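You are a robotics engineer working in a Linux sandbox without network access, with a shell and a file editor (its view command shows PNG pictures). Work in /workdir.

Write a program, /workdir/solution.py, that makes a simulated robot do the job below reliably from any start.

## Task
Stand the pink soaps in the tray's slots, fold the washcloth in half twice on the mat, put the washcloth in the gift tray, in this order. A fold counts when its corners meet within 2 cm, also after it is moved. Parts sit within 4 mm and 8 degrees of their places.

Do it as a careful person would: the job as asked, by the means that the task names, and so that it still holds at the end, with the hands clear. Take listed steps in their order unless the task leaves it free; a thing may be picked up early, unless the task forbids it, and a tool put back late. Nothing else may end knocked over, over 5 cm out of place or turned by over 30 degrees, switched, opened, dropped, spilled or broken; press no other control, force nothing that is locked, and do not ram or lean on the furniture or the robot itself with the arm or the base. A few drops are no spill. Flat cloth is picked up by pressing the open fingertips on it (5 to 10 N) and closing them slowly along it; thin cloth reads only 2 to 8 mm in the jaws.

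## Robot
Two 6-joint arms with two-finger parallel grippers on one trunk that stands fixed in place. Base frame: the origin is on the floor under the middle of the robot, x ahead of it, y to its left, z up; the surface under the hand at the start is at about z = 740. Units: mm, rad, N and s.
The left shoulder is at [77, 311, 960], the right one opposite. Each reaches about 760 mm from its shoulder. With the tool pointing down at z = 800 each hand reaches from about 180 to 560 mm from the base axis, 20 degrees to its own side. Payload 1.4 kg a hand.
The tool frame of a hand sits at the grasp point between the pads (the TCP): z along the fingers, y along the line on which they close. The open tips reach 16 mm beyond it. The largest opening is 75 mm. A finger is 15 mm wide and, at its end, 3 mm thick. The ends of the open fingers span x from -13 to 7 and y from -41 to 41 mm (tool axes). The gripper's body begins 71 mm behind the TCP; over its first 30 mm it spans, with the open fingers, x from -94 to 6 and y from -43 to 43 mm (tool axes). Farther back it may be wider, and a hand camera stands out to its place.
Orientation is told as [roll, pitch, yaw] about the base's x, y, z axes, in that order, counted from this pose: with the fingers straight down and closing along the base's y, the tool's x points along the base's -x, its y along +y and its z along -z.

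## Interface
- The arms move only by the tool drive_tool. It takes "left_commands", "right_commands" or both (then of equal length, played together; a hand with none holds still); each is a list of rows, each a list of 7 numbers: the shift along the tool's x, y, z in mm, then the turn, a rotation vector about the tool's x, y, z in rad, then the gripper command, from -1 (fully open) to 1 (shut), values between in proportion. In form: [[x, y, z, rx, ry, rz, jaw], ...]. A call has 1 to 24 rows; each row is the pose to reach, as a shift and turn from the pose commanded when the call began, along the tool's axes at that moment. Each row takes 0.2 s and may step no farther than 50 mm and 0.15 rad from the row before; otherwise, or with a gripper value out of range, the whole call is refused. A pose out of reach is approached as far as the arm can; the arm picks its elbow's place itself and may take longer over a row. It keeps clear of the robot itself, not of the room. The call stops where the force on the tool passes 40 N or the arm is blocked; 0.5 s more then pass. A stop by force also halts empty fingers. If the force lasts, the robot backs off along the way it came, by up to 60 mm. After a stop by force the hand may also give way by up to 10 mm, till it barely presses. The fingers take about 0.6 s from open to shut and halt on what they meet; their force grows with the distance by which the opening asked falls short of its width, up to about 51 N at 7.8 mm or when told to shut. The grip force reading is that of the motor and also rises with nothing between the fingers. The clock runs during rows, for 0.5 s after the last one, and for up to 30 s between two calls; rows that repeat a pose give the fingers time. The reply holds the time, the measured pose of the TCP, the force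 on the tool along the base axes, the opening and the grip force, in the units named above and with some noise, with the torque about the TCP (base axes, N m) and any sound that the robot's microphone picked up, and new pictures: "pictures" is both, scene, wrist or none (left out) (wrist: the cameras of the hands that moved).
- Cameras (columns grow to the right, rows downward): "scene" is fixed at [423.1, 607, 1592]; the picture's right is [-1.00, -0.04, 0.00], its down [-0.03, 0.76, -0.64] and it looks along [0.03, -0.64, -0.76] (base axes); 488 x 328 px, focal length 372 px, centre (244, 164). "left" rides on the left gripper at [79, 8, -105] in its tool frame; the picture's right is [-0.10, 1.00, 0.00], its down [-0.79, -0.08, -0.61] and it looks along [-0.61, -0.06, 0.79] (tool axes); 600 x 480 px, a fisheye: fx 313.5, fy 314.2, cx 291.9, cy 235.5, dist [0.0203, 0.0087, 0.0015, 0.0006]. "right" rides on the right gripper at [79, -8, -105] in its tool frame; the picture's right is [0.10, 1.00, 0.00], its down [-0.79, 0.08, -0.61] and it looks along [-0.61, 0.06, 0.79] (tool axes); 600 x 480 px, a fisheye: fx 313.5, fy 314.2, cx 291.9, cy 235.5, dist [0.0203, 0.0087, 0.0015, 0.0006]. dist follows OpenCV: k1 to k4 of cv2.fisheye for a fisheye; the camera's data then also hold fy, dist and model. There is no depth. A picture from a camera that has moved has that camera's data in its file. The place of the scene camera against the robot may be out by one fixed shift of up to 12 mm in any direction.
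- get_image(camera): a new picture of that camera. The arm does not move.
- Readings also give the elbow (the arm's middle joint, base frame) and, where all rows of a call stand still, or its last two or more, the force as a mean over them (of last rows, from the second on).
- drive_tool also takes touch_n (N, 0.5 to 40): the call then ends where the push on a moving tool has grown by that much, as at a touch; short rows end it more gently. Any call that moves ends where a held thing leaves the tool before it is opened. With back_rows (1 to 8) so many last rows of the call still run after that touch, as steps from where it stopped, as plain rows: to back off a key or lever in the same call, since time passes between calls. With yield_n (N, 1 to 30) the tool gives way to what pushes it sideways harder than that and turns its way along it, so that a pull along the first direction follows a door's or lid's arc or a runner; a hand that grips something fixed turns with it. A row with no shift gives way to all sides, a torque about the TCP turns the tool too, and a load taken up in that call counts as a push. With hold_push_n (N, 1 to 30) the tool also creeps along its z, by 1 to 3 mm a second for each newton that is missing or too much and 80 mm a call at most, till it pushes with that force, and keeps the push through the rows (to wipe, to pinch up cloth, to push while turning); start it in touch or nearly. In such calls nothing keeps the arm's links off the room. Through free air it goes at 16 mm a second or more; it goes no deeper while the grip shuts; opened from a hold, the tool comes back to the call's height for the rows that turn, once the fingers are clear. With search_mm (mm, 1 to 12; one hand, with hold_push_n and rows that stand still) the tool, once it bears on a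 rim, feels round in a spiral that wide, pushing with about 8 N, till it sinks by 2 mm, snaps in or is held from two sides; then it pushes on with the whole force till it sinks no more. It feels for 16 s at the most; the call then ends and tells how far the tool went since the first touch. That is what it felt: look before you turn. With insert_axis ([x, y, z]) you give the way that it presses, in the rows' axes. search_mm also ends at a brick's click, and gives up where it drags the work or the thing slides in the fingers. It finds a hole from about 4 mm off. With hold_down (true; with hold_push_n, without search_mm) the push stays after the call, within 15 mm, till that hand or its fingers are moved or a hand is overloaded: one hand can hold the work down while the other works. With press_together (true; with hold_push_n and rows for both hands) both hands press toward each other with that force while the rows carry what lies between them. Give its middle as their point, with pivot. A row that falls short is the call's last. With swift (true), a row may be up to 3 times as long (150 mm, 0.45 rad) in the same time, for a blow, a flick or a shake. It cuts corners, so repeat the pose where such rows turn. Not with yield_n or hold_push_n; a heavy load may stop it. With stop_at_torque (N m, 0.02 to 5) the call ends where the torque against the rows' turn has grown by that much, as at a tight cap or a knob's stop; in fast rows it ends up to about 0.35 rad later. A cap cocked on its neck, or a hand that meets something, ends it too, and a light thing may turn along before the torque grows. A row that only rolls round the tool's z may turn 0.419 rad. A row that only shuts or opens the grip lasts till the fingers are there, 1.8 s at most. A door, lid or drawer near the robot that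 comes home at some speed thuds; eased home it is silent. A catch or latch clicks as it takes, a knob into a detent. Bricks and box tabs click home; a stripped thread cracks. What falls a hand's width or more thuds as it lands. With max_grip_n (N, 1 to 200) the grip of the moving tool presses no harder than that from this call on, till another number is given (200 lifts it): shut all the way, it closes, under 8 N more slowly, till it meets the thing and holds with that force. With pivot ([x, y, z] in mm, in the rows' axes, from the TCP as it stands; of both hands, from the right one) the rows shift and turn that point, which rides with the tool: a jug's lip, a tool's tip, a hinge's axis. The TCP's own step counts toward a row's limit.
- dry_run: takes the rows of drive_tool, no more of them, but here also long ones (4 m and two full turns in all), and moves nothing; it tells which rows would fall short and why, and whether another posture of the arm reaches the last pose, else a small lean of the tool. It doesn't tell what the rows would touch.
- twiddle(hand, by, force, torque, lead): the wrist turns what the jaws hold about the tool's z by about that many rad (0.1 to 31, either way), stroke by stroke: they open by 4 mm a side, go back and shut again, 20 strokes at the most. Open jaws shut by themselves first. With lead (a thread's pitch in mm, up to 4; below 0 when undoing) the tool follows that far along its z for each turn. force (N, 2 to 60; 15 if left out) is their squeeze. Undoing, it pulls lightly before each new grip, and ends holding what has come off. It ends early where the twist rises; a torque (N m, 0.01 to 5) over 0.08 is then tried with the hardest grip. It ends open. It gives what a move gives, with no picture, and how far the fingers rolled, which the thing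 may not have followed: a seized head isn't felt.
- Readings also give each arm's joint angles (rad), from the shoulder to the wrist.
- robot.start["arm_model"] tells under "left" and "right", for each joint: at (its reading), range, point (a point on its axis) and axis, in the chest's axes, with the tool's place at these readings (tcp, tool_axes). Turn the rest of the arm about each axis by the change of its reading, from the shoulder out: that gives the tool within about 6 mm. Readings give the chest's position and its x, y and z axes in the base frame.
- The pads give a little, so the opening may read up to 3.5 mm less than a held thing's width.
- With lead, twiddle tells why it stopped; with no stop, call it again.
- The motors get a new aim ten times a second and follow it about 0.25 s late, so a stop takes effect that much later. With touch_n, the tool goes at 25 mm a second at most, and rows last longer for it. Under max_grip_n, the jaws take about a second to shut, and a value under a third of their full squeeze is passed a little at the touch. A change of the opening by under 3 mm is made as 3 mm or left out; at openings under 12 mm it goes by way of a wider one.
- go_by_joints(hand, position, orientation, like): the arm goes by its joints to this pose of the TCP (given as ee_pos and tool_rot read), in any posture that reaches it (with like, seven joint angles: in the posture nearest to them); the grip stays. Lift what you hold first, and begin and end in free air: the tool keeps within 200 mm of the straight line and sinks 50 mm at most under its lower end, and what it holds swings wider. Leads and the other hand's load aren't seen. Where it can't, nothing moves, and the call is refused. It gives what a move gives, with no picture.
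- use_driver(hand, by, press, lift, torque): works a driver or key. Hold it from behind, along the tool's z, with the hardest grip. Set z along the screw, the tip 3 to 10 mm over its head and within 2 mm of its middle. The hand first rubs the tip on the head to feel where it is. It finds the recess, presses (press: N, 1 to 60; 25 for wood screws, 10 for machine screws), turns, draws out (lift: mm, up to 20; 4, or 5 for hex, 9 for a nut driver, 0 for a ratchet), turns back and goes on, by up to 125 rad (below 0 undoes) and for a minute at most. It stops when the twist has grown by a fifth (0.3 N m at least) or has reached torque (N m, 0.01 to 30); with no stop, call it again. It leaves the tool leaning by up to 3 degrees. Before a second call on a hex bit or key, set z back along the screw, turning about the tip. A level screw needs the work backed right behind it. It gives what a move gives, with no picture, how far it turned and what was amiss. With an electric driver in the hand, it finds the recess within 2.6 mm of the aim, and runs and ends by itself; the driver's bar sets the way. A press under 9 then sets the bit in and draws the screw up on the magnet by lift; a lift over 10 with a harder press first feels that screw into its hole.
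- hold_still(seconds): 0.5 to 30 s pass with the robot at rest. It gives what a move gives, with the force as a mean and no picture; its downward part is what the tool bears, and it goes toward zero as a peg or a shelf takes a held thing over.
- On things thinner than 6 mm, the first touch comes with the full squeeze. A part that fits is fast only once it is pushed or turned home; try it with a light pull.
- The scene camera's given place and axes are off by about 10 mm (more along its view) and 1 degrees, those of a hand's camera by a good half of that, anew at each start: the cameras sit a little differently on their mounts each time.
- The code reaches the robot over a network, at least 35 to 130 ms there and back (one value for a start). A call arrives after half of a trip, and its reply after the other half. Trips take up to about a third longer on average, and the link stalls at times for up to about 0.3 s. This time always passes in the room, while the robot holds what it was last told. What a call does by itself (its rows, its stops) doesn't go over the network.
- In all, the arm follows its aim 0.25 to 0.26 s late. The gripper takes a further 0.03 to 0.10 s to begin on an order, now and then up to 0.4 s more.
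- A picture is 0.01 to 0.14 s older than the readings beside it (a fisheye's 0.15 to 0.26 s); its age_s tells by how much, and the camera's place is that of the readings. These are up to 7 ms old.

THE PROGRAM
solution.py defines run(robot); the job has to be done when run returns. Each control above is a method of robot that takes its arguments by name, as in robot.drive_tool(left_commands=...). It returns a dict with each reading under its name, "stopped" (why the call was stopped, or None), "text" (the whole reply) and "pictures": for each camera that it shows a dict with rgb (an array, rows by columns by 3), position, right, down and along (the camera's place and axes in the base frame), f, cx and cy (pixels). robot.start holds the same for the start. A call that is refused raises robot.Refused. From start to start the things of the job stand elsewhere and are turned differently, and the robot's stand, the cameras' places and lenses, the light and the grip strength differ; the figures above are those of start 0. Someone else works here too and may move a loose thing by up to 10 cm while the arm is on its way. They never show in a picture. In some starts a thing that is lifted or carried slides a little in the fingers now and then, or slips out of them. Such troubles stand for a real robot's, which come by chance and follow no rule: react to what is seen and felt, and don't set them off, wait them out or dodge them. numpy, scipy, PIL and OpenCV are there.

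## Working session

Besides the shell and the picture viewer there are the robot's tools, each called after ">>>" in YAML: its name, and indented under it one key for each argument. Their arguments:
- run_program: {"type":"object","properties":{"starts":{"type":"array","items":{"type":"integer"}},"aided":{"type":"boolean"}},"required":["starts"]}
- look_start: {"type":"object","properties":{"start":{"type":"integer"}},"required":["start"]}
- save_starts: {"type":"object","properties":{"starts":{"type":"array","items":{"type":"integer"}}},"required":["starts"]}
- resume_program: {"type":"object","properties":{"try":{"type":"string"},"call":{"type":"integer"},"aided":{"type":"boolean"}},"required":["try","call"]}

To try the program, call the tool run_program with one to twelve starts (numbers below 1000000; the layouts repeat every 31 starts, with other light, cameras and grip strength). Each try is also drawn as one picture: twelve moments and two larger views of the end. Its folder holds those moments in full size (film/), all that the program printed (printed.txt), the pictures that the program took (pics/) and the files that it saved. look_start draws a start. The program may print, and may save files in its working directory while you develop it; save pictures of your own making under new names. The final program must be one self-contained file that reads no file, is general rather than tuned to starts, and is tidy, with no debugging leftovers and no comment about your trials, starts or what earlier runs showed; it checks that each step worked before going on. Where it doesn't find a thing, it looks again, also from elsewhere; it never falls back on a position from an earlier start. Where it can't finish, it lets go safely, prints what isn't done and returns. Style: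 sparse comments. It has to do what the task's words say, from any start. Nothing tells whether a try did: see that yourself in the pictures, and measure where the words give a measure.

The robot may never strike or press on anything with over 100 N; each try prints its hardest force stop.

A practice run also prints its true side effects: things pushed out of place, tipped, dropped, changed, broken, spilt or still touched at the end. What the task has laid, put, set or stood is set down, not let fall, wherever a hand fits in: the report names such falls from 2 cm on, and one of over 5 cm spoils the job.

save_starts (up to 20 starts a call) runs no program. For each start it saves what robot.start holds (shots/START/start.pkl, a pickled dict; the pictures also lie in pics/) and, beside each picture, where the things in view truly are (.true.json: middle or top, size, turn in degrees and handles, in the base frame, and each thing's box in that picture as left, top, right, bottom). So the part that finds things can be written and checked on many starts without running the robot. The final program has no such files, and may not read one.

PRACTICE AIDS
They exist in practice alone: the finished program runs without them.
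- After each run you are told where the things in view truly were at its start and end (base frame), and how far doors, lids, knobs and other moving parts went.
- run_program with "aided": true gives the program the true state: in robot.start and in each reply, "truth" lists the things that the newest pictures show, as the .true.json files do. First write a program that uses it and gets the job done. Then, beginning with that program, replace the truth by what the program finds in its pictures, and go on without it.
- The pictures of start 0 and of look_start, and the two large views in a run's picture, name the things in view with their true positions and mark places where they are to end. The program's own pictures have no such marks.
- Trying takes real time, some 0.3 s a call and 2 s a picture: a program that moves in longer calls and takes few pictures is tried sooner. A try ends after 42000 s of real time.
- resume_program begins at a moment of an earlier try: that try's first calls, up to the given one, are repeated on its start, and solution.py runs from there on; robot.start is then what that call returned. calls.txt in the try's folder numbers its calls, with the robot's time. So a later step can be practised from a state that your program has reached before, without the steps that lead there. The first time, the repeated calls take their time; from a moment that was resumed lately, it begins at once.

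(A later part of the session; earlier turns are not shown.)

```bash
cd /workdir; cat src/d_soaps.py
```

```text
# ---------------------------------------------------------------- planning the soaps' ways

HOVER = 60.0
SOAP_GRIP_N = 30
GRASP_KINDS = [(across, lean) for across, leans in enumerate([range(-50, 66, 5), range(-90, 91, 5)]) for lean in np.radians(leans)]
# The turns that leave a soap as it is.
TWINS = np.array([rot_y(a) @ rot_z(b) for a in np.arange(4) * np.pi / 2 for b in (0, np.pi)])


def grasp_on_soap(across, lean):
    """The tool's pose in the soap's frame, with the fingers on its broad faces or across its width."""
    R = hand_turn(across * np.pi / 2, lean)
    return min(20, 46 * (np.pi / 2 - abs(lean))) * UP - 9 * R[:, 2] * [1, 1, 0], R


def grasp_width(across):
    return 2 * SOAP_HALF[1 - across]


def slot_pose(tray, index):
    """Where a soap is when it stands in a slot."""
    return compose(tray, (np.array([SLOT_X, SLOT_YS[index], TRAY_FLOOR + SOAP_HALF[2]]), np.eye(3)))


def tray_box(tray):
    return Box(compose(tray, (UP * TRAY_HEIGHT / 2, np.eye(3))), [*TRAY_HALF, TRAY_HEIGHT / 2])


def tray_parts(tray):
    """The tray's walls and the block with its slots."""
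    parts = [((-127, 0), (3, TRAY_HALF[1])), ((93, 0), (37, TRAY_HALF[1]))] + [((0, y), (TRAY_HALF[0], 3)) for y in (-101, 101)]
    return [Box(compose(tray, (np.array([*middle, TRAY_HEIGHT / 2]), np.eye(3))), [*half, TRAY_HEIGHT / 2]) for middle, half in parts]


def grasp_costs(rig, arm, places, grasp, width, things):
    """How awkward a grasp is at each twin of each place of a soap."""
    twins = np.array([place[1] for place in places])[:, None] @ TWINS
    p, R = compose((np.array([place[0] for place in places])[:, None], twins), grasp)
    tried = (R[..., 2, 2] < -0.41) & ((twins[..., 2, 2] > 0.6) | (np.abs(twins[..., 2, 1]) > 0.5))
    low, high = (arm.joints((p[tried] + z * UP, R[tried])) for z in (0, HOVER))
    margin = np.minimum(joint_margin(low), joint_margin(high))
    costs, fine = np.full(tried.shape, np.inf), margin > 0.04
    tried[tried] = fine
    if fine.any():
        things = [*things, rig.waiting(rig.other(arm))]
        centres, radii = arm.body(low[fine], width + 20, NO_LOAD)
        room = np.minimum(rig.room((centres + np.where(radii > 0, 0, 9)[:, None] * UP, radii), things),
                          rig.room(arm.body(high[fine], width + 20, NO_LOAD), things))
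        cost = 0.6 * np.arccos(np.minimum(-R[tried][:, 2, 2], 1)) ** 2 + 8 * np.maximum(0.3 - margin[fine], 0) + 0.4 * np.maximum(9 - room, 0)
        costs[tried] = np.where(room > 3, cost + width / 300, np.inf)
    return costs


def reach_costs(rig, trays):
    """How awkward the worst slot is to get at, for each of some poses of the tray."""
    slots = [slot_pose(tray, i) for tray in trays for i in range(len(SLOT_YS))]
    rims = [Box(tray_box(trays[0]).pose, [900, 900, TRAY_HEIGHT / 2])]
    costs = [grasp_costs(rig, arm, slots, grasp_on_soap(*kind), grasp_width(kind[0]), rims).min(1) for arm in rig.arms for kind in GRASP_KINDS]
    return np.min(costs, axis=0).reshape(len(trays), -1).max(1)


def resting_places(mat, things):
    """Free, level places on the bench where a soap can be stood or laid on its way."""
    places = []
    for x, y in itertools.product(np.arange(-130, 240, 35), np.arange(-400, 300, 35)):
        centre, edge = to_world(mat, [x, y, 0]), max(abs(x), abs(y)) - MAT_HALF
        if abs(edge) > 32 and all(thing.gap(at_height(centre, 750)) > 52 for thing in things):
            floor = at_height(centre, MAT_Z if edge < 0 else TABLE_Z)
            places += [(floor + SOAP_HALF[2] * UP, rot_z(yaw)) for yaw in np.arange(6) * np.pi / 6]
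            places += [(floor + SOAP_HALF[1] * UP, rot_z(yaw) @ rot_x(np.pi / 2)) for yaw in np.arange(3) * np.pi / 6]
    return places


class Ways:
    """The easiest ways into one slot, straight or by setting a soap down and taking it anew."""

    def __init__(self, rig, slot, things):
        self.rig, self.things = rig, things
        self.places = [slot] + resting_places(rig.mat, things)
        self.grasps = [(arm, grasp_on_soap(*kind), grasp_width(kind[0])) for arm in rig.arms for kind in GRASP_KINDS]
        costs = np.array([grasp_costs(rig, arm, self.places, *rest, things).min(1) for arm, *rest in self.grasps])
        self.from_place = np.r_[0.0, np.full(len(self.places) - 1, np.inf)]
        for _ in range(3):
            self.from_place[1:] = 2.0 + (costs[:, 1:] + (costs + self.from_place).min(1)[:, None]).min(0)
        self.from_grasp = (costs + self.from_place).min(1)

    def pick(self, soap, things, blocked):
        """The whole cost, the arm, the twin of the soap's pose, the grasp on that and its width. Poses like the blocked ones cost more."""
        costs = np.array([grasp_costs(self.rig, arm, [soap], *rest, things)[0] for arm, *rest in self.grasps])
        costs += self.from_grasp[:, None]
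        turns = soap[1] @ TWINS @ np.array([grasp[1] for _, grasp, _ in self.grasps])[:, None]
        for p, R in blocked:
            costs += 3 * (norm(p - soap[0]) < 60) * ((turns * R).sum((-1, -2)) > 2.3)
        index, twin = np.unravel_index(costs.argmin(), costs.shape)
        arm, grasp, width = self.grasps[index]
        return costs.min(), arm, (soap[0], soap[1] @ TWINS[twin]), grasp, width

    def place(self, arm, grasp, width):
        """Where to put a soap that is held so, and whether that is the slot; None if nowhere."""
        costs = grasp_costs(self.rig, arm, self.places, grasp, width, self.things) + np.minimum(self.from_place, 50)[:, None]
        index, twin = np.unravel_index(costs.argmin(), costs.shape)
        centre, R = self.places[index]
        return ((centre, R @ TWINS[twin]), index == 0) if np.isfinite(costs.min()) else None


# ---------------------------------------------------------------- the soaps

SLOT_DEPTH = TRAY_HEIGHT - TRAY_FLOOR
# A soap stands either on its slot's floor or, wedged, well over this height above it.
SEATED = 5.5
SLOT_SEARCH = [(0, 0), (0, 0), (2.5, 0), (-2.5, 0), (0, 2), (0, -2), (5, 0), (-5, 0), (2.5, 2), (-2.5, -2), (2.5, -2), (-2.5, 2)]


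class Soaps:
    """Stands the soaps in the tray's slots."""

    def __init__(self, rig):
        self.rig = rig
        self.tray = self.cloth = self.bystanders = self.scene = None
        self.held = self.grasp = self.pattern = None
        self.filled, self.loose, self.blocked = [], [], []
        self.drawn = np.zeros(4)

    def run(self):
        surprises = 0
        self.take_stock()
        while len(self.filled) < len(SLOT_YS):
            try:
                self.advance()
                if len(self.filled) == len(SLOT_YS):
                    self.inspect_tray()
            except Surprise as surprise:
                note('SURPRISE', surprise)  #dev
                surprises += 1
                if surprises > 14:
                    raise Trouble(str(surprise))
                self.take_stock()

    def boxes(self, without=None):
        soaps = [slot_pose(self.tray, i) for i in self.filled] + [soap for soap in self.loose if soap is not without]
        return [Box(soap, SOAP_HALF) for soap in soaps]

    def things(self, without=None):
        return [tray_box(self.tray), self.cloth, self.bystanders, *self.boxes(without)]

    def solids(self, without=None):
        """The things without the cloth, and with the tray hollow."""
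        return [*tray_parts(self.tray), self.bystanders, *self.boxes(without)]

    def inspect_tray(self):
        """Find the tray and see that the filled slots still are; gives the views taken."""
        rig = self.rig
        rig.park(*rig.arms)
        self.scene = rig.scene_view()
        views = [self.scene]
        first = find_tray(views, self.tray, self.filled)
        spots = [pose[0] for pose in (first and first.pose, self.tray) if pose]
        for spot in spots + [to_world(rig.mat, [x, -290, 0]) for x in (0, 150, -100)]:
            close = rig.look(rig.right, at_height(spot, 765), 320, 3, 140)
            views += close
            fit = find_tray(close, self.tray, self.filled) if close else None
            keep_views('tray', views, fit and fit.pose)  #dev
            if fit:
                snap_fit('tray', fit, 260, 1)  #dev
                self.tray = fit.pose
                self.filled = [i for i in self.filled if self.slot_is_covered(close, i)]
                note('tray', show_pose(self.tray), fit.support, fit.in_sight, self.filled)  #dev
                rig.park(*rig.arms)
                return views
        raise Trouble("the tray was not found")

    def check_tray(self):
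        """Inspect the tray if the scene camera shows wood in other places than it did."""
        views, points = (self.scene, self.rig.scene_view()), Grid(self.tray[0], 220, 4).points(TABLE_Z + TRAY_HEIGHT / 2)
        clear = np.all([view.look_up(view.open * view.lit * (1 - view.yellow()), points) > 0.9 for view in views], axis=0)
        before, now = (view.look_up(view.wood(), points) for view in views)
        changed = ndimage.binary_opening(clear & (np.abs(now - before) > 0.7), iterations=1)
        note('  tray?', changed.sum(), (clear & (before > 0.5)).sum())  #dev
        if changed.sum() > 150:
            self.inspect_tray()

    def recount(self):
        """See that the soaps still stand in their slots."""
        views = self.rig.look(self.rig.right, at_height(self.tray[0], 765), 320, 3, 140)
        self.filled = [i for i in self.filled if self.slot_is_covered(views, i)]
        if len(self.filled) < len(SLOT_YS):
            raise Trouble("a soap has left its slot")

    def refit_tray(self, view, filled):
        return Fit([view], functools.partial(tray_model, filled=filled), self.tray, [4, 4, 1.5, 0.005, 0.005, 0.02], (10, 6, 4, 3, 3))

    def confirm_tray(self, view):
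        """The tray's pose as a close view shows it."""
        fit = self.refit_tray(view, self.filled)
        note('tray seen', diff(fit.pose, self.tray), fit.support, fit.in_sight)  #dev
        if fit.support < max(25, 0.25 * fit.in_sight):
            raise Surprise("the tray is no longer where it was")
        return fit.pose

    def slanting_view(self, slot):
        rig, soap = self.rig, slot_pose(self.tray, slot)
        arm = rig.nearer_arm(soap[0])
        side = at_height(unit(arm_base(arm.side)[:2] - soap[0][:2]), 1)
        return rig.look_from(arm, soap[0], unit(side), Box(soap, SOAP_HALF + 15).corners(), 815)

    def rise(self, view, slot):
        """How far from its proper height the soap in a slot stands; the slot's depth if it doesn't show in it."""
        home = slot_pose(self.refit_tray(view, self.filled + [slot]).pose, slot)
        fits = [Fit([view], soap_top_model, shifted(home, z * UP), [1, 0.7, 8, 0.02, 0.03, 0.02], (10, 7, 4, 3, 3), home[1])
                for z in (0, SLOT_DEPTH / 2, SLOT_DEPTH)]
        fit = max(fits, key=lambda fit: fit.support)
        keep_views('rise', [view], self.tray, self.filled, slot)  #dev
        note('  rise', slot, diff(fit.pose, home), [(round(f.pose[0][2] - home[0][2], 1), int(f.support), int(f.in_sight)) for f in fits])  #dev
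        return abs(fit.pose[0][2] - home[0][2]) if fit.support >= 22 else SLOT_DEPTH

    def slot_is_covered(self, views, index):
        soap = slot_pose(self.tray, index)
        points = to_world(soap, np.array(list(itertools.product((-20, 0, 20), (-7, 7), (8, 22)))))[None]
        cover = hull(views, [soap_mask(view, norm(view.pose[0] - soap[0])) for view in views], points, 0.5).mean()
        note('  slot cover', index, cover)  #dev
        return cover > 0.65

    def take_stock(self):
        rig = self.rig
        views = self.inspect_tray()
        outlooks = [(rig.left, -80, 270), (rig.left, 90, 260), (rig.left, 0, 60), (rig.right, 120, -60), (rig.right, -80, -200), (rig.left, 0, 420)]
        for count, (arm, x, y) in enumerate(outlooks):
            rig.park(rig.other(arm))
            views += rig.look(arm, to_world(rig.mat, [x, y, 20]), 330, 2, 110)
            if count and self.find_loose(views):
                break
        keep_views('stock', views, self.tray, self.loose)  #dev
        note('heaps', [int(h.mask.sum() * 25) for h in (self.cloth, self.bystanders)])  #dev

    def find_loose(self, views):
        """Find the things on the bench; whether all soaps are accounted for then."""
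        self.cloth = find_heap(views, [view.yellow() for view in views], 785)
        self.bystanders = find_heap(views, [without_holes(view.green() * view.open) for view in views], 772)
        self.loose = [soap for soap in find_soaps(views) if self.is_plain_case(soap)]
        while len(self.boxes()) + (self.held is not None) < len(SLOT_YS):
            stray = self.seek_stray(views)
            if stray is None:
                return False
            slots = [i for i in range(len(SLOT_YS)) if norm(stray[0] - slot_pose(self.tray, i)[0]) < 8 and i not in self.filled]
            if slots and self.rise(self.slanting_view(slots[0]), slots[0]) < SEATED:
                self.filled += slots
            else:
                self.loose.append(stray)
        return True

    def is_on_tray(self, soap):
        return tray_box(self.tray).gap(at_height(soap[0], 750)) < 8

    def is_plain_case(self, soap):
        """Whether a soap seems to rest on the bare bench, at a place where no grasp has failed."""
        return not self.is_on_tray(soap) and self.cloth.gap(at_height(soap[0], 750)) > 30 and all(norm(soap[0] - p) > 40 for p, _ in self.blocked)

    def seek_stray(self, views):
        """Have a close look at what is pink in some views and none of the known soaps; its pose if it is a soap."""
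        place = pinkest_place([view.without(self.boxes()) for view in views])
        if place is None:
            return None
        arm, around, close = self.rig.nearer_arm(place), Box((place, np.eye(3)), [42, 42, 30]).corners(), []
        for bearing in heading(arm_base(arm.side) - place) + np.arange(4) * np.pi / 2:
            with contextlib.suppress(Surprise):
                close.append(self.rig.look_from(arm, place, unit(at_height(direction(bearing), 1.2)), around, 815))
        keep_views('stray', close, [box.pose for box in self.boxes()], place, truth('guest soap'))  #dev
        return find_stray([view.without(self.boxes()) for view in close])

    def advance(self):
        """Bring one soap into a slot, or a step nearer to it."""
        rig = self.rig
        if not self.loose and self.held is None:
            raise Surprise("no more soaps were found")
        if self.held is None and reach_costs(rig, [self.tray])[0] > 1.5:
            self.draw_tray_nearer()
        empty = sorted(set(range(len(SLOT_YS))) - set(self.filled), key=lambda i: -norm(slot_pose(self.tray, i)[0] - arm_base(-1)))
        # A soap that has fallen on the tray may bar the slots, so it goes first.
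        first = max(filter(self.is_on_tray, self.loose), key=lambda soap: soap[0][2], default=None)
        choice = [first] if first else self.loose
        for obstacles, slot in itertools.product((self.things, self.solids), empty):
            ways = Ways(rig, slot_pose(self.tray, slot), self.things(first))
            if self.held is not None:
                break
            picks = [ways.pick(soap, obstacles(soap), self.blocked) for soap in choice]
            best = int(np.argmin([pick[0] for pick in picks]))
            if np.isfinite(picks[best][0]):
                note('PICK slot', slot, picks[best][0], picks[best][1].name, show_pose(picks[best][2]), picks[best][4], np.degrees(np.arccos(-picks[best][3][1][2, 2])))  #dev
                self.loose = [soap for soap in self.loose if soap is not choice[best]]
                self.take(*picks[best][1:])
                ways.things = self.things()
                break
        else:
            raise Trouble("no soap can be brought to the slots that are still empty")
        arm, width, in_hand = self.held
        target = ways.place(arm, inverse(in_hand), width) or ways.place(arm, self.grasp, width)
        if target is None:
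            raise Trouble("there is nowhere to put the soap that is held")
        note('PLACE', show_pose(target[0]), target[1])  #dev
        if target[1]:
            self.insert(target[0], slot)
        else:
            self.set_down(target[0])

    def draw_tray_nearer(self):
        """Draw the tray by a wall, as little as it takes for the hands to reach all its slots."""
        rig, steps = self.rig, np.arange(-60, 61, 10)
        frame = np.r_[self.tray[0][:2], heading(self.tray[1][:, 0]), 1]
        moves = np.array(list(itertools.product(steps, steps, np.radians([-20, -10, 0, 10, 20]), [0])))
        rims = placed(frame + moves, rim(TRAY_HALF, 30, 0)[0], TABLE_Z + 15)[..., :3]
        on_mat = np.maximum(MAT_HALF - np.abs(to_local(rig.mat, rims)[..., :2]).max(-1), 0).max(-1)
        trays = [(at_height(goal, self.tray[0][2]), rot_z(goal[2])) for goal in frame + moves]
        in_all = self.drawn + moves
        costs = reach_costs(rig, trays) + (norm(in_all[:, :2]) / 40) ** 6 + (in_all[:, 2] / 0.36) ** 6 + np.abs(moves[:, 2]) + on_mat / 20
        costs += 0.6 * moves.any(1)
        room = rig.room((rims, 0), [self.cloth, self.bystanders] + [Box(soap, SOAP_HALF) for soap in self.loose], floor=0)
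        best = np.argmin(np.where(room > 5, costs, np.inf))
        x, y = TRAY_HALF - TRAY_WALL / 2
        walls = [(-x, 0, 0, 0)] + [(BED_X, side * y, 0, np.pi / 2) for side in (-1, 1)]
        tasks = [Task(arm, WALL_GRIP, *placed([frame, frame + moves[best]], [wall], TABLE_Z + 15)) for arm in rig.arms for wall in walls]
        plan = best_plan(rig, tasks, [task.cost() for task in tasks], lambda task: [task], self.things()[1:])
        note('DRAW TRAY', moves[best], costs[best], plan and plan[2])  #dev
        if plan and moves[best].any():
            arm = plan[1].arm
            start, end = zip(*fingers_at(plan[2][arm]))
            rig.park(rig.other(arm))
            rig.swing({arm: arm.joints(shifted(start, HOVER * UP))}, {arm: WALL_GRIP.opening})
            self.confirm_tray(rig.view(arm))
            self.grip(arm, start, TRAY_WALL)
            rig.follow({arm: [end]}, 8)
            rig.stay([arm], 4, {arm: WALL_GRIP.opening})
            self.withdraw(arm, end)
            self.tray = trays[best]
            self.take_stock()
            self.drawn += [*(self.tray[0][:2] - frame[:2]), wrap(heading(self.tray[1][:, 0]) - frame[2]), 0]

    def take(self, arm, soap, grasp, width):
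        rig = self.rig
        rig.park(rig.other(arm))
        rig.swing({arm: arm.joints(shifted(compose(soap, grasp), HOVER * UP))}, {arm: width + 20})
        view = rig.view(arm)
        fit = fit_resting_soap([view], soap, 4, (14, 9, 6, 4, 3, 3))
        keep_views('hover', [view], soap)  #dev
        if fit is None or norm(fit.pose[0] - soap[0]) > 12:
            self.blocked.append(compose(soap, grasp))
            raise Surprise("a soap is no longer where it was")
        note('hover', diff(fit.pose, soap), fit.support, fit.in_sight, fit.cover)  #dev
        soap = fit.pose
        pose = compose(soap, grasp)
        self.grip(arm, pose, width)
        close = rig.view(arm)
        keep_views('closed', [close], arm.pose, soap, grasp)  #dev
        guess = Pattern(view, soap).follow(close, compose(arm.pose, self.squared(compose(inverse(arm.pose), soap), grasp)), arm.pose[1], turns=False)
        fit = Fit([close.unmasked()], soap_model, guess, [0.7, 0.5, 0.7, 0.003, 0.004, 0.003], (4, 3, 3), arm.pose[1])
        note('in hand', diff(fit.pose, soap), fit.support)  #dev
        self.grasp, self.pattern = grasp, Pattern(close, fit.pose)
        self.hold(arm, width, compose(inverse(arm.pose), fit.pose))
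        self.withdraw(arm, pose)
        self.check_grip()

    def grip(self, arm, pose, width):
        rig = self.rig
        rig.settle({arm: shifted(pose, 32 * UP)}, 1.5)
        if rig.miss(arm, pose) > 8 or not rig.follow({arm: [pose]}, 14) or arm.pose[0][2] > pose[0][2] + 9:
            self.blocked.append(pose)
            self.withdraw(arm, pose)
            raise Surprise("the fingers met something on their way down")
        rig.stay([arm], 6, {arm: [0] * 6}, max_grip_n=SOAP_GRIP_N)
        note('gripped', arm.width, diff(arm.pose, pose))  #dev
        if abs(arm.width - width + 1) > 4:
            self.blocked.append(pose)
            rig.stay([arm], 3, {arm: min(arm.width + 20, FULL_OPENING)})
            self.withdraw(arm, pose)
            raise Surprise("the fingers missed what they were to take")

    @staticmethod
    def squared(in_hand, grasp):
        """A soap's pose in the hand once the fingers have centred it and turned it to their faces."""
        ideal = inverse(grasp)[1]
        return in_hand[0] * [1, 0, 1], rot_y(rotvec(in_hand[1] @ ideal.T)[1]) @ ideal

    def hold(self, arm, width, in_hand):
        self.held, arm.load = (arm, width, in_hand), Box(in_hand, SOAP_HALF).corners()

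    def withdraw(self, arm, pose):
        self.rig.follow({arm: [shifted(pose, HOVER * UP)]}, 18, pushes={arm: np.zeros(3)})

    def check_grip(self):
        arm, width, _ = self.held
        if abs(arm.width - width + 1) > 4:
            self.held, arm.load = None, NO_LOAD
            self.rig.stay([arm], 3, {arm: FULL_OPENING})
            raise Surprise("a soap slipped out of the fingers")

    def measure_held(self):
        """Look at the soap in the hand; gives the view."""
        self.check_grip()
        arm, width, in_hand = self.held
        view = self.rig.view(arm)
        keep_views('over', [view], arm.pose, in_hand, self.tray)  #dev
        self.hold(arm, width, compose(inverse(arm.pose), self.pattern.follow(view, compose(arm.pose, in_hand), arm.pose[1])))
        return view

    def hover_over(self, target):
        """Carry the soap over a place and look at both."""
        arm, _, in_hand = self.held
        self.rig.swing({arm: arm.joints(shifted(compose(target, inverse(in_hand)), HOVER * UP))})
        return self.measure_held()

    def let_go(self, pose):
        arm, width, _ = self.held
        self.rig.stay([arm], 4, {arm: width + 14}, {arm: np.zeros(3)})
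        self.held, arm.load = None, NO_LOAD
        self.withdraw(arm, pose)

    def set_down(self, target):
        rig, arm = self.rig, self.held[0]
        view = self.hover_over(target)
        around = Grid(target[0], 30, 3).points(TABLE_Z + 2)
        if view.look_up((1 - view.plain()) * view.lit * view.open, around).mean() > 0.2:
            raise Surprise("something lies where a soap was to be put")
        pose = compose(target, inverse(self.held[2]))
        rig.follow({arm: [shifted(pose, 10 * UP)]}, 18)
        rig.follow({arm: [pose]}, 6, pushes={arm: -2.5 * UP})
        soap = compose(arm.pose, self.held[2])
        note('stood', diff(soap, target))  #dev
        self.let_go(pose)
        self.loose.append((at_height(soap[0], target[0][2]), rot_z(rotvec(soap[1] @ target[1].T)[2]) @ target[1]))

    def set_aside(self):
        """Set a soap that is still held down on a free place."""
        if self.held is not None:
            arm, width, in_hand = self.held
            places = resting_places(self.rig.mat, self.things())
            costs = grasp_costs(self.rig, arm, places, inverse(in_hand), width, self.things())
            index, twin = np.unravel_index(costs.argmin(), costs.shape)
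            if np.isfinite(costs.min()):
                self.set_down((places[index][0], places[index][1] @ TWINS[twin]))

    def insert(self, target, slot):
        rig, (arm, width, _) = self.rig, self.held
        for offset in SLOT_SEARCH:
            tray = self.confirm_tray(self.hover_over(target))
            place = compose(compose(tray, compose(inverse(self.tray), target)), (np.array([*offset, 0.0]), np.eye(3)))
            in_hand = self.held[2]
            pose = compose(place, inverse(in_hand))
            if not self.lower_into_slot(arm, pose):
                self.withdraw(arm, pose)
                continue
            self.check_grip()
            self.let_go(pose)
            rise = self.rise(rig.view(arm), slot)
            if rise >= SEATED:
                rise = min(rise, self.rise(self.slanting_view(slot), slot))
            if rise < SEATED:
                self.filled.append(slot)
                return
            note('SITS HIGH')  #dev
            pose = shifted(pose, rise * UP)
            rig.park(rig.other(arm))
            rig.swing({arm: arm.joints(shifted(pose, HOVER * UP))}, {arm: width + 20})
            self.grip(arm, pose, width)
            self.hold(arm, width, in_hand)
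            self.withdraw(arm, pose)
            break
        self.set_aside()
        raise Surprise("a soap does not go into its slot")

    def lower_into_slot(self, arm, pose):
        """Whether the soap gets past the slot's rim and down to its floor."""
        rig = self.rig
        rig.settle({arm: shifted(pose, (SLOT_DEPTH + 5) * UP)}, 0.7, 4)
        if rig.miss(arm, pose) > 8:
            return False
        for height, push, slack in ((SLOT_DEPTH - 12, 0, 6.5), (0, 3, 5)):
            went = rig.follow({arm: [shifted(pose, height * UP)]}, 6, pushes={arm: -push * UP})
            note('seated' if push else 'entering', arm.pose[0] - pose[0], arm.force)  #dev
            if not went or arm.pose[0][2] > pose[0][2] + height + slack:
                return False
        return True
```

```bash
cd /workdir; cat src/h_main.py
```

```text
# ---------------------------------------------------------------- the job

def run(robot):
    rig = Rig(robot)
    soaps = Soaps(rig)
    cloth = Washcloth(rig, soaps)
    try:
        Survey(rig).run()
        soaps.run()
        note('SOAPS DONE')  #dev
        cloth.run()
        note('CLOTH DONE', cloth_truth(rig))  #dev
        soaps.recount()
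        print("Done.")
    except (Trouble, robot.Refused, ValueError) as trouble:
        note('TROUBLE', trouble)  #dev
        steps = ["standing the soaps in the slots", "folding the washcloth", "laying it in the tray"]
        print("Not done: %s (%s)." % (", ".join(steps[len(soaps.filled) == len(SLOT_YS):]), trouble))
    for step in (soaps.set_aside, rig.draw_back, lambda: rig.park(*rig.arms)):
        with contextlib.suppress(Trouble, robot.Refused):
            step()
```

```bash
cd /workdir; cat src/b_vision.py
```

```text
# ---------------------------------------------------------------- pictures

def sample(image, pixels):
    pixels = np.asarray(pixels, np.float32)
    shape = pixels.shape[:-1]
    out = cv2.remap(image, pixels.reshape(-1, shape[-1], 2), None, cv2.INTER_LINEAR,
                    borderMode=cv2.BORDER_CONSTANT, borderValue=0)
    return out.reshape(shape + image.shape[2:])


def disc(radius):
    return cv2.getStructuringElement(cv2.MORPH_ELLIPSE, (2 * int(radius) + 1,) * 2)


def ramp(x, low, high):
    return np.clip((x - low) / (high - low), 0, 1).astype(np.float32)


def given_pose(picture):
    axes = np.array([picture["right"], picture["down"], picture["along"]], float).T
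    return np.array(picture["position"], float), rot(rotvec(axes))


class Grid:
    """A level raster over the table, indexed by x and then y."""

    def __init__(self, centre, half, step):
        self.step = step
        self.origin = np.asarray(centre[:2], float) - half
        self.shape = tuple(np.round(2 * np.broadcast_to(half, 2) / step).astype(int) + 1)
        self.xy = self.origin + step * np.moveaxis(np.indices(self.shape), 0, -1)

    def points(self, z):
        return np.dstack([self.xy, np.broadcast_to(float(z), self.shape)])

    def place(self, index):
        return self.origin + self.step * np.asarray(index, float)

    def read(self, image, points):
        index = (np.asarray(points)[..., :2] - self.origin) / self.step
        return sample(image.astype(np.float32), np.atleast_2d(index[..., ::-1])).reshape(index.shape[:-1])

    def box(self, pose, half):
        local = to_local(pose, self.points(pose[0][2]))
        return (np.abs(local[..., :2]) <= half[:2]).all(-1)


class Heap:
    """Something shapeless that covers the marked cells of a grid up to a height."""

    def __init__(self, grid, mask, top):
        self.grid, self.mask, self.top = grid, mask, top
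        self.distance = ndimage.distance_transform_edt(~mask) * grid.step if mask.any() else np.full(grid.shape, 1e3)

    def gap(self, points):
        index = np.clip(np.round((points[..., :2] - self.grid.origin) / self.grid.step).astype(int), 0, np.array(self.grid.shape) - 1)
        beside, above = self.distance[index[..., 0], index[..., 1]], points[..., 2] - self.top
        return np.where(beside > 0, np.hypot(beside, np.maximum(above, 0)), above)


class View:
    """A picture with its camera's pose. red and blue are log colour ratios against green, zero on the table."""

    def __init__(self, picture, pose, white=None, hidden=None):
        self.pose = pose
        self.focal = np.array([picture["f"], picture.get("fy", picture["f"])], float)
        self.centre = np.array([picture["cx"], picture["cy"]], float)
        self.dist = picture.get("dist")
        rgb = picture["rgb"].astype(np.float32)
        smooth = np.log(cv2.GaussianBlur(rgb, (0, 0), 0.8) + 2)
        chroma = smooth[..., [0, 2]] - smooth[..., 1:2]
        self.rgb = cv2.GaussianBlur(rgb, (0, 0), 0.5)
        self.grey = self.rgb.mean(2)
        self.level = np.percentile(self.grey, 85)
        self.white = self.table_colour(chroma) if white is None else white
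        self.red, self.blue = np.moveaxis((chroma - self.white).astype(np.float32), 2, 0)
        self.open = np.float32(ndimage.binary_fill_holes(self.grey > 0.06 * self.level) & (True if hidden is None else ~hidden))
        self.lit = ramp(self.grey, 0.1 * self.level, 0.2 * self.level)

    def unmasked(self):
        view = copy.copy(self)
        view.open = np.ones_like(self.open)
        return view

    def without(self, boxes):
        view = copy.copy(self)
        view.open = self.open.copy()
        for box in boxes:
            cv2.fillConvexPoly(view.open, cv2.convexHull(np.int32(self.project(Box(box.pose, box.half + 3).corners()))), 0)
        return view

    def table_colour(self, chroma):
        pixels = self.project(Grid((500, -50), np.array([250, 450]), 8).points(TABLE_Z))
        grey, colour = sample(self.grey, pixels).ravel(), sample(chroma, pixels).reshape(-1, 2)
        plain = (grey > 5) & (colour[:, 1] > -0.35) & (colour[:, 0] - colour[:, 1] < 0.45)
        return np.median(colour[plain & (grey >= np.percentile(grey[plain], 60))], axis=0)

    def bend(self, angle):
        k, s = self.dist, angle * angle
        return 1 + s * (k[0] + s * (k[1] + s * (k[2] + s * k[3])))

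    def project(self, points):
        X = to_local(self.pose, points)
        if self.dist is None:
            return X[..., :2] / np.maximum(X[..., 2:], 1e-3) * self.focal + self.centre
        radius = norm(X[..., :2]) + 1e-9
        angle = np.arctan2(radius, X[..., 2])
        return X[..., :2] * (angle * self.bend(angle) / radius)[..., None] * self.focal + self.centre

    def rays(self, pixels):
        m = (np.asarray(pixels, float) - self.centre) / self.focal
        radius = norm(m) + 1e-9
        angle = np.arctan(radius)
        if self.dist is not None:
            for _ in range(8):
                angle = radius / self.bend(angle)
        local = np.concatenate([m * (np.sin(angle) / radius)[..., None], np.cos(angle)[..., None]], -1)
        return local @ self.pose[1].T

    def look_up(self, image, points):
        return sample(image, self.project(points))

    def sees(self, points):
        return self.look_up(self.open, points) > 0.9

    def wood(self):
        hue = -self.blue / np.maximum(self.red, 0.02)
        return ramp(self.red, 0.1, 0.16) * ramp(hue, 0.8, 1.1) * ramp(-hue, -2.7, -2.3) * self.lit

    def yellow(self):
        """Wood in the cloth's shadow looks yellow too, but is redder than the most of what does."""
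        shaded = ramp(self.grey, 0.05 * self.level, 0.1 * self.level) * ramp(-self.blue, 0.45, 0.6)
        rough = ramp(-self.blue, 0.22, 0.34) * ramp(-self.blue - 2.4 * self.red, -0.04, 0.04) * np.maximum(self.lit, shaded)
        tint = self.red + 0.13 * self.blue
        return rough * ramp(np.median(np.r_[tint[rough > 0.9], 0.06]) - tint, -0.095, -0.055)

    def green(self):
        return ramp(-self.red, 0.14, 0.22) * self.lit

    def pink(self):
        return ramp(self.red + 0.8 * self.blue, 0.05, 0.13) * ramp(self.red, 0.08, 0.14) * self.lit

    def pinkness(self):
        return np.maximum(self.red + 0.8 * self.blue, 0) * self.lit

    def plain(self):
        return ramp(-np.abs(self.red + 0.02), -0.13, -0.08) * ramp(-np.abs(self.blue), -0.18, -0.12) * self.lit


# ---------------------------------------------------------------- fitting outlines

def outline(corners, step, inset=2.0):
    """Points along a closed outline, and its direction at each."""
    points, directions = [], []
    for a, b in zip(corners, np.roll(corners, -1, axis=0)):
        length = norm(b - a)
        along = np.linspace(inset, length - inset, max(int(length / step), 2))
        points.append(a + along[:, None] * (b - a) / length)
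        directions.append(np.tile((b - a) / length, (len(along), 1)))
    return np.vstack(points), np.vstack(directions)


def level_outline(centre, half, step):
    """Points round a level rectangle, with the direction along it and the one out of it."""
    corners = np.array([[1, -1, 0], [1, 1, 0], [-1, 1, 0], [-1, -1, 0]]) * [half[0], half[1], 0] + centre
    points, along = outline(corners.astype(float), step, 2.5)
    return points, along, np.cross(along, UP)


def mat_model(eye):
    points, along, out = level_outline([0, 0, 0], [MAT_HALF] * 2, 6)
    points[((eye - points) * out).sum(1) > 0, 2] -= 1.5
    return [(points, along, out, is_mat_edge)]


def tray_model(eye, filled=()):
    points, along, out = level_outline([0, 0, TRAY_HEIGHT], TRAY_HALF, 5)
    points[((eye - points) * out).sum(1) > 0, 2] = 0
    slots = [(*level_outline([SLOT_X, y, TRAY_HEIGHT], SLOT_HALF, 3), is_slot_edge) for i, y in enumerate(SLOT_YS) if i not in filled]
    return [(points, along, out, is_tray_edge)] + slots


def soap_model(eye):
    """The rounded edges between a face that is turned to the eye and one that is not."""
    edges = []
    for axis, a, b in itertools.product(range(3), (-1, 1), (-1, 1)):
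        first, second, direction = np.roll(np.eye(3), -axis - 1, axis=0)
        middle = (a * first + b * second) * (SOAP_HALF - SOAP_ROUNDING)
        if (a * first @ (eye - middle) > 0) != (b * second @ (eye - middle) > 0):
            out = unit(np.cross(direction, eye - middle))
            out *= np.sign(out @ (a * first + b * second))
            span = np.arange(3 - SOAP_HALF[axis], SOAP_HALF[axis] - 2.9, 0.75 if axis == 1 else 1.2)[:, None]
            test = is_soap_end if axis == 1 and middle[2] > 0 else is_soap_edge
            edges.append((middle + SOAP_ROUNDING * out + span * direction, 0 * span + direction, 0 * span + out, test))
    return edges


def soap_top_model(eye):
    """The edges of a soap that show when it stands in a slot."""
    return [(points[high], along[high], out[high], test) for points, along, out, test in soap_model(eye) if (high := points[:, 2] > 3).any()]


def is_mat_edge(inside, outside):
    ratio = np.log((outside.grey + 1e-3) / (inside.grey + 1e-3))
    return ((ratio > 0.2) & (ratio < 1.2) & (inside.grey > 0.12) & (np.abs(inside.red + 0.06) < 0.07) & (inside.red < outside.red - 0.015)
            & (np.abs(inside.blue - 0.02) < 0.11) & (np.abs(outside.red) < 0.07) & (np.abs(outside.blue) < 0.12))


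def is_wood(side):
    return (side.red > 0.12) & (side.blue < -0.9 * side.red) & (side.blue > -2.6 * side.red)


def is_tray_edge(inside, outside):
    return is_wood(inside) & (outside.red < 0.09) & (outside.blue > -0.17) & (outside.grey > 0.25)


def is_slot_edge(inside, outside):
    return is_wood(outside) & (inside.red > 0.08) & (inside.blue < -0.6 * inside.red) & (outside.grey > 1.12 * inside.grey)


def is_soap_end(inside, outside):
    """An edge that can't be the border of a pale stripe."""
    soapy = (inside.red > -0.03) & (inside.blue > -0.22) & (inside.grey > 0.15)
    apart = (outside.grey < 0.8 * inside.grey) | (outside.blue < -0.28)
    return soapy & apart & (outside.red + 0.8 * outside.blue < 0.08) & (outside.soap < 0.5)


def is_soap_edge(inside, outside):
    pink_inside, pink_outside = (side.red + 0.8 * side.blue for side in (inside, outside))
    pink = (pink_inside > 0.07) & (inside.grey > 0.15) & (pink_outside < np.maximum(0.06, 0.4 * pink_inside))
    return (pink & (outside.soap < 0.5)) | ((inside.soap > 0.3) & is_soap_end(inside, outside))


class Shades:
    def __init__(self, values):
        self.grey, self.red, self.blue, self.soap = np.moveaxis(values, -1, 0)


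def soap_mask(view, distance):
    """The soaps with their pale stripes filled in, as seen from that far."""
    radius = np.clip(5.5 * view.focal[0] / distance, 2, 16)
    return cv2.morphologyEx(view.pink(), cv2.MORPH_CLOSE, disc(radius))


def trace_edges(view, layers, points, along, out, test, reach):
    """For each model point: the outward normal in the picture, the edge's offset along it, whether one was found."""
    pixels = view.project(points)
    tangent = unit(view.project(points + 0.5 * along) - pixels)
    normal = tangent[:, ::-1] * [1, -1]
    normal *= np.sign(((view.project(points + 0.5 * out) - pixels) * normal).sum(1))[:, None]
    line = pixels[:, None] + np.arange(-reach - 4, reach + 5)[None, :, None] * normal[:, None]
    profile = [sum(sample(layer, line + s * tangent[:, None]) for s in (-1.2, 0, 1.2)) / 3 for layer in layers]
    colour, shades, clear = profile
    slope = norm(colour[:, 4:-2] - colour[:, 2:-4])
    before, here, after = slope[:, :-2], slope[:, 1:-1], slope[:, 2:]
    good = (here >= before) & (here > after) & (here > 0.3 * norm(colour[:, 7:-1] - colour[:, 1:-7]))
    good &= test(Shades(shades[:, 1:-7]), Shades(shades[:, 7:-1])) & (np.minimum(clear[:, 1:-7], clear[:, 7:-1]) > 0.99)
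    offsets = np.arange(-reach, reach + 1)
    merit = good * here * np.exp(-(offsets / reach) ** 2)
    best = (np.arange(len(points)), merit.argmax(1))
    a, b, c = before[best], here[best], after[best]
    offset = offsets[best[1]] + np.clip(0.5 * (a - c) / np.minimum(a - 2 * b + c, -1e-9), -0.5, 0.5)
    return normal, offset, merit[best] > 0, clear[:, reach + 4] > 0.99


class Fit:
    """A model laid onto the edges in some views. The guess is trusted within sigmas along the given axes."""

    def __init__(self, views, model, guess, sigmas, reaches, axes=np.eye(3)):
        self.pose = guess
        turn = np.kron(np.eye(2), axes)
        prior = turn @ np.diag(np.asarray(sigmas, float) ** -2) @ turn.T
        layers = []
        for view in views:
            soap = soap_mask(view, norm(view.pose[0] - guess[0])) if model is soap_model else 0 * view.grey
            layers.append((view.rgb, np.dstack([view.grey / view.level, view.red, view.blue, soap]).astype(np.float32), view.open))
        for reach in reaches:
            rows, offsets = self.measure(views, layers, model, reach)
            drift = np.r_[self.pose[0] - guess[0], rotvec(self.pose[1] @ guess[1].T)]
            step = np.zeros(6)
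            for scale in (reach, reach / 2, reach / 4, reach / 6, reach / 8):
                weights = 1 / (1 + ((offsets - rows @ step) / max(scale, 0.5)) ** 2) / max(reach / 3, 1) ** 2
                self.information = rows.T @ (rows * weights[:, None])
                step = np.linalg.solve(self.information + prior, rows.T @ (weights * offsets) - prior @ drift)
            self.pose = self.pose[0] + step[:3], rot(step[3:]) @ self.pose[1]
        self.support = int((np.abs(offsets - rows @ step) < 1.0).sum())
        self.spread = np.sqrt(np.diag(np.linalg.inv(self.information + prior)))

    def measure(self, views, layers, model, reach):
        rows, offsets, self.in_sight = [], [], 0
        self.marks = []  #dev
        for view, layer in zip(views, layers):
            for points, along, out, test in model(to_local(self.pose, view.pose[0])):
                points, along, out = to_world(self.pose, points), along @ self.pose[1].T, out @ self.pose[1].T
                normal, offset, found, in_sight = trace_edges(view, layer, points, along, out, test, reach)
                pixels = view.project(points)
                slope = np.stack([((view.project(points + 0.1 * e) - pixels) * normal).sum(1) for e in np.eye(3)], 1) / 0.1
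                rows.append(np.hstack([slope, np.cross(points - self.pose[0], slope)])[found])
                offsets.append(offset[found])
                self.in_sight += int(in_sight.sum())
                self.marks.append((view, pixels, pixels + offset[:, None] * normal, found))  #dev
        return np.vstack(rows), np.concatenate(offsets)


# ---------------------------------------------------------------- finding things

WORK_AREA = ((470, -130), np.array([400, 640]))


def match_shape(grid, images, template, radius, turns):
    """The best score at each cell, and the turn that gives it. template(x, y) gives one weight map per image."""
    span = np.arange(-int(radius / grid.step), int(radius / grid.step) + 1) * grid.step
    X, Y = np.meshgrid(span, span, indexing="ij")
    best, best_turn = np.full(grid.shape, -np.inf), np.zeros(grid.shape)
    for turn in turns:
        c, s = np.cos(turn), np.sin(turn)
        weights = template(c * X + s * Y, c * Y - s * X)
        score = sum(cv2.filter2D(image.astype(np.float32), -1, weight.astype(np.float32), borderType=cv2.BORDER_CONSTANT)
                    for image, weight in zip(images, weights))
        best_turn[score > best] = turn
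        best = np.maximum(best, score)
    return best, best_turn


def share(region):
    return region / max(region.sum(), 1)


def box_distance(x, y, half):
    return np.maximum(np.abs(x) - half[0], np.abs(y) - half[1])


def peaks(grid, score, turn, z, count, apart):
    score = score.copy()
    for _ in range(count):
        index = np.unravel_index(score.argmax(), score.shape)
        yield score[index], (at_height(grid.place(index), z), rot_z(turn[index]))
        score[norm(grid.xy - grid.place(index)) < apart] = -np.inf


def find_mat(view):
    """The mat's fit in one view, its x axis leading away from the robot; None if it doesn't show."""
    grid = Grid(*WORK_AREA, 6)
    points = grid.points(MAT_Z)
    plain = view.look_up(view.plain() * view.open, points)
    shade = np.log(np.maximum(view.look_up(view.grey, points), 1) / view.level)
    teal = plain * ramp(-view.look_up(cv2.blur(view.red, (5, 5)), points), 0.015, 0.04) * ramp(shade, -1.6, -1.3)
    bright = plain * ramp(shade, -0.65, -0.3)

    def template(x, y):
        d = box_distance(x, y, [MAT_HALF] * 2)
        inner, outer = share((d < 0) & (d > -20)), share((d > 0) & (d < 20))
        return inner - outer, outer - inner, 2 * share(d < 0)

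    score, turn = match_shape(grid, [teal, bright, view.look_up(view.yellow(), points)], template, 275, np.arange(0, np.pi / 2, 0.05))
    fits = []
    for _, (centre, R) in peaks(grid, score, turn, MAT_Z, 3, 50):
        guess = centre, rot_z(heading(centre) + wrap(heading(R[:, 0]) - heading(centre), np.pi / 2))
        scale = view.focal[0] / norm(view.pose[0] - centre)
        reaches = [max(int(r * scale), 3) for r in (40, 28, 18, 10, 6, 3, 3)]
        fits.append(Fit([view], mat_model, guess, [30, 30, 25, 0.07, 0.07, 0.1], reaches))
    fit = max(fits, key=lambda f: f.support)
    return fit if fit.support >= 70 else None


def find_tray(views, before=None, filled=()):
    """The tray's fit in some views; None if it doesn't show. Filled slots hide which way round it is, so it keeps that."""
    grid = Grid(*WORK_AREA, 5)
    woods, darks, seen = [], [], []
    for view in views:
        wood, top = view.wood(), grid.points(TABLE_Z + TRAY_HEIGHT)
        covered = view.look_up(np.maximum(1 - view.lit * view.open, view.pink()), top)
        seen.append(view.look_up(np.ones_like(wood), top) * (1 - covered))
        woods.append(np.minimum(view.look_up(wood, top), view.look_up(np.maximum(wood, 1 - view.lit), grid.points(TABLE_Z + 3))))
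        shade = np.log(view.look_up(view.grey, top) + 2)
        darks.append(ramp(cv2.morphologyEx(shade, cv2.MORPH_BLACKHAT, disc(4)), 0.1, 0.4) * view.look_up(np.maximum(wood, 1 - view.lit), top))
    total = np.maximum(sum(seen), 1)
    wood = sum(s * (2 * w - 1) for s, w in zip(seen, woods)) / total
    dark = sum(s * d for s, d in zip(seen, darks)) / total

    def template(x, y):
        d = box_distance(x, y, TRAY_HALF)
        slots = np.any([box_distance(x - SLOT_X, y - slot, SLOT_HALF) < 0 for slot in SLOT_YS], axis=0)
        return share(d < 0) - 0.7 * share((d > 0) & (d < 25)), share(slots) - share((d < 0) & (x > 55) & ~slots)

    score, turn = match_shape(grid, [wood, dark], template, 200, np.arange(0, 2 * np.pi, 0.07))
    guesses = [compose(pose, (np.zeros(3), rot_z(flip))) for _, pose in peaks(grid, score, turn, TABLE_Z, 2, 80) for flip in (0, np.pi)]
    guesses = [guess for guess in guesses if not filled or guess[1][:, 0] @ before[1][:, 0] >= 0]
    model = functools.partial(tray_model, filled=filled)
    fit = max((Fit(views, model, guess, [15, 15, 3, 0.015, 0.015, 0.1], (8, 5, 4, 3, 3)) for guess in guesses), key=lambda f: f.support)
    return fit if fit.support >= max(100, 0.3 * fit.in_sight) else None


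def hull(views, masks, points, least=1.5):
    """For each point, the share of the views that see it in which it lies on the mask."""
    seen = sum(view.look_up(view.open, points) for view in views)
    return sum(view.look_up(mask * view.open, points) for view, mask in zip(views, masks)) / np.maximum(seen, least)


def without_holes(mask):
    filled = np.zeros(mask.shape, np.float32)
    for contour in cv2.findContours(cv2.morphologyEx(np.uint8(mask > 0.5), cv2.MORPH_CLOSE, disc(12)), cv2.RETR_EXTERNAL, cv2.CHAIN_APPROX_SIMPLE)[0]:
        cv2.fillConvexPoly(filled, cv2.convexHull(contour), 1)
    return filled


def find_heap(views, masks, top):
    grid = Grid(*WORK_AREA, 5)
    mask = (hull(views, masks, grid.points(TABLE_Z + 18), 1) > 0.6).astype(np.uint8)
    return Heap(grid, cv2.morphologyEx(mask, cv2.MORPH_OPEN, disc(2)) > 0, top)


def soap_cover(views, soap):
    """The share of a soap's body that shows as soap in the views."""
    points = to_world(soap, np.array(list(itertools.product((-0.8, -0.3, 0.3, 0.8), repeat=3))) * SOAP_HALF)[None]
    return hull(views, [soap_mask(view, norm(view.pose[0] - soap[0])) for view in views], points, 0.5).mean()


def fit_resting_soap(views, guess, slack, reaches, least=0.2):
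    """The fit of a soap at the guess's height and tilt; None unless the views bear out at least that share of its edges."""
    fit = Fit(views, soap_model, guess, [slack, slack, 0.4, 0.002, 0.002, slack / 40], reaches)
    snap_fit('soap', fit, 70)  #dev
    fit.cover = soap_cover(views, fit.pose)
    return fit if fit.support >= max(25, least * fit.in_sight) and fit.cover > 0.7 else None


class Pattern:
    """The stripes on a soap as one view shows them, by which it is followed in later ones."""

    def __init__(self, view, soap):
        faces = []
        for axis, sign in itertools.product(range(3), (-1, 1)):
            spans = [[sign * half] if i == axis else np.arange(-2 - half, half + 2.1) for i, half in enumerate(SOAP_HALF)]
            faces += [[*point, *sign * np.eye(3)[axis]] for point in itertools.product(*spans)]
        self.points, self.normals = np.hsplit(np.array(faces), 2)
        self.shades = view.look_up(view.pinkness(), to_world(soap, self.points))
        self.known = self.facing(view, soap) & view.sees(to_world(soap, self.points))

    def facing(self, view, soap):
        return (unit(to_local(soap, view.pose[0]) - self.points) * self.normals).sum(1) > 0.3

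    def follow(self, view, guess, axes, turns=True):
        """The soap's pose, sought by shifts along some axes and turns about the second of them."""
        use = self.known & self.facing(view, guess)
        image, shades = view.pinkness(), unit(self.shades[use] - self.shades[use].mean())

        def poses(moves):
            return guess[0] + moves[..., :3] @ axes.T, axes @ rot_y(moves[..., 3] * turns / 50) @ axes.T @ guess[1]

        def misses(moves):
            seen = view.look_up(image, carried(poses(moves), self.points[use]))
            return np.c_[unit(seen - seen.mean(1, keepdims=True)) - shades, 0.01 * moves]

        moves = np.array(list(itertools.product(np.arange(-15, 16, 1.5), [0], np.arange(-15, 19, 1.5), [0])))
        move = moves[norm(misses(moves)).argmin()]
        for _ in range(20):
            miss = misses(move + 0.25 * np.vstack([np.zeros(4), np.eye(4), -np.eye(4)]))
            move = move - np.clip(np.linalg.lstsq(2 * (miss[1:5] - miss[5:]).T, miss[0], rcond=None)[0], -1, 1)
        note('  pattern', diff(poses(move), guess), 1 - miss[0] @ miss[0] / 2, use.sum())  #dev
        return poses(move)


def find_soaps(views):
    """The poses of the soaps that stand or lie level on the bench."""
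    grid = Grid(*WORK_AREA, 3)
    masks = [soap_mask(view, 1.15 * (view.pose[0][2] - TABLE_Z)) for view in views]
    low, middle, high = (hull(views, masks, grid.points(z)) ** 2 for z in (748, 760, 786))
    guesses = []
    for tilt, half, images in ((0, SOAP_HALF[:2], (low + middle + high) / 3), (np.pi / 2, SOAP_HALF[::2], (low + middle - high) / 2)):
        def template(x, y):
            d = box_distance(x, y, half)
            return [share(d < 0) - 0.7 * share((d > 0) & (d < 9))]

        score, turn = match_shape(grid, [images], template, 50, np.arange(0, np.pi, 0.1))
        for value, (centre, R) in peaks(grid, score, turn, TABLE_Z + (12.5 if tilt else 27.5), 8, 26):
            if value > 0.25:
                guesses.append((centre, R @ rot_x(tilt)))
    fits = filter(None, (fit_resting_soap(views, guess, 6, (8, 6, 4, 3, 3), 0.35) for guess in guesses))
    soaps = []
    for fit in sorted(fits, key=lambda f: -f.support):
        inside = Box(fit.pose, 0.6 * SOAP_HALF).corners()
        if all(Box(soap, SOAP_HALF).gap(np.vstack([inside, fit.pose[0]])).min() > 0 for soap in soaps):
            soaps.append(fit.pose)
            note('  soap', fit.pose[0], np.degrees(heading(fit.pose[1][:, 0])), abs(fit.pose[1][2, 1]) < 0.7, fit.support, fit.in_sight, fit.cover)  #dev
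    return soaps


def pinkest_place(views):
    """The point over the bench at which the views agree best on something pink; None if they show no such thing."""
    grid = Grid(*WORK_AREA, 6)
    masks = [soap_mask(view, 1.15 * (view.pose[0][2] - TABLE_Z)) for view in views]
    points = np.array([grid.points(z) for z in TABLE_Z + np.arange(12, 75, 10)])
    score = np.array([cv2.blur(hull(views, masks, level), (7, 7)) for level in points])
    note('  pinkest', score.max(), points.reshape(-1, 3)[score.argmax()])  #dev
    return points.reshape(-1, 3)[score.argmax()] if score.max() > 0.3 else None


def find_stray(views):
    """The pose of a soap that has come to rest any which way, from close views of it; None if they show none."""
    place = pinkest_place(views) if views else None
    if place is None:
        return None
    compass, corners = direction(np.arange(24) * np.pi / 12).T, Box((np.zeros(3), np.eye(3)), SOAP_HALF - 1).corners()
    blots = []
    for view in views:
        distance = norm(view.pose[0] - place)
        pixels = np.argwhere(cv2.morphologyEx(soap_mask(view, distance) * view.open, cv2.MORPH_OPEN, disc(2)) > 0.5)[:, ::-1]
        pixels = pixels[norm(pixels - view.project(place)) < 52 * view.focal[0] / distance]
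        blots += [(view, (pixels @ compass).max(0), distance / view.focal[0])] if len(pixels) else []

    def poses(states):
        return states[..., :3], rot_z(states[..., 3]) @ rot_x(states[..., 4]) @ rot_y(states[..., 5])

    def misfits(states):
        """A soap has to hold all the pink, but may stand out where it is hidden."""
        body = carried(poses(states), corners)
        beyond = np.array([((view.project(body) @ compass).max(1) - extent) * scale for view, extent, scale in blots])
        return np.maximum(-beyond, 2 * np.log1p(np.abs(beyond) / 2)).mean((0, 2)) + 0.3 * np.maximum(TABLE_Z - body[..., 2].min(1), 0)

    random = np.random.default_rng(0)
    states = np.c_[np.tile(place, (100, 1)), random.uniform(0, 2 * np.pi, (100, 3))]
    misfit = misfits(states)
    for size in np.geomspace(1.5, 0.03, 400):
        trials = states + size * random.normal(size=states.shape) * np.repeat([7, 0.3], 3)
        better = (new := misfits(trials)) < misfit
        states[better], misfit[better] = trials[better], new[better]
    fits = [Fit(views, soap_model, poses(state), [3, 3, 3, 0.08, 0.08, 0.08], (7, 5, 3, 3)) for state in states[np.argsort(misfit)[:16:4]]]
    fit = max(fits, key=lambda fit: fit.support)
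    snap_fit('stray', fit, 110)  #dev
    note('  STRAY', fit.pose[0], fit.pose[1][:, 1], fit.support, fit.in_sight, soap_cover(views, fit.pose), np.sort(misfit)[[0, 12, 50]])  #dev
    return fit.pose if fit.support >= max(100, 0.25 * fit.in_sight) and soap_cover(views, fit.pose) > 0.7 else None


def fingertips(greys):
    """The pixels of the two open fingertips and the mask of the gripper, from pictures at various poses."""
    grey = np.percentile(greys, 80, axis=0).astype(np.float32)
    local = cv2.GaussianBlur(cv2.dilate(grey, disc(45)), (0, 0), 10)
    dark = cv2.morphologyEx((grey < 0.5 * np.minimum(local, np.percentile(grey, 70))).astype(np.uint8), cv2.MORPH_OPEN, disc(1))
    labels, _ = ndimage.label(dark)
    height, width = grey.shape
    gripper = labels == np.bincount(labels[-60:, width // 3:2 * width // 3].ravel())[1:].argmax() + 1
    tips = []
    for first, last in ((width // 5, width // 2), (width // 2, 4 * width // 5)):
        top = np.nonzero(gripper[:, first:last].any(1))[0][0]
        rows, columns = np.nonzero(gripper[top:top + 4, first:last])
        tips.append([first + columns.mean(), top + rows.mean()])
    return np.array(tips), gripper
```

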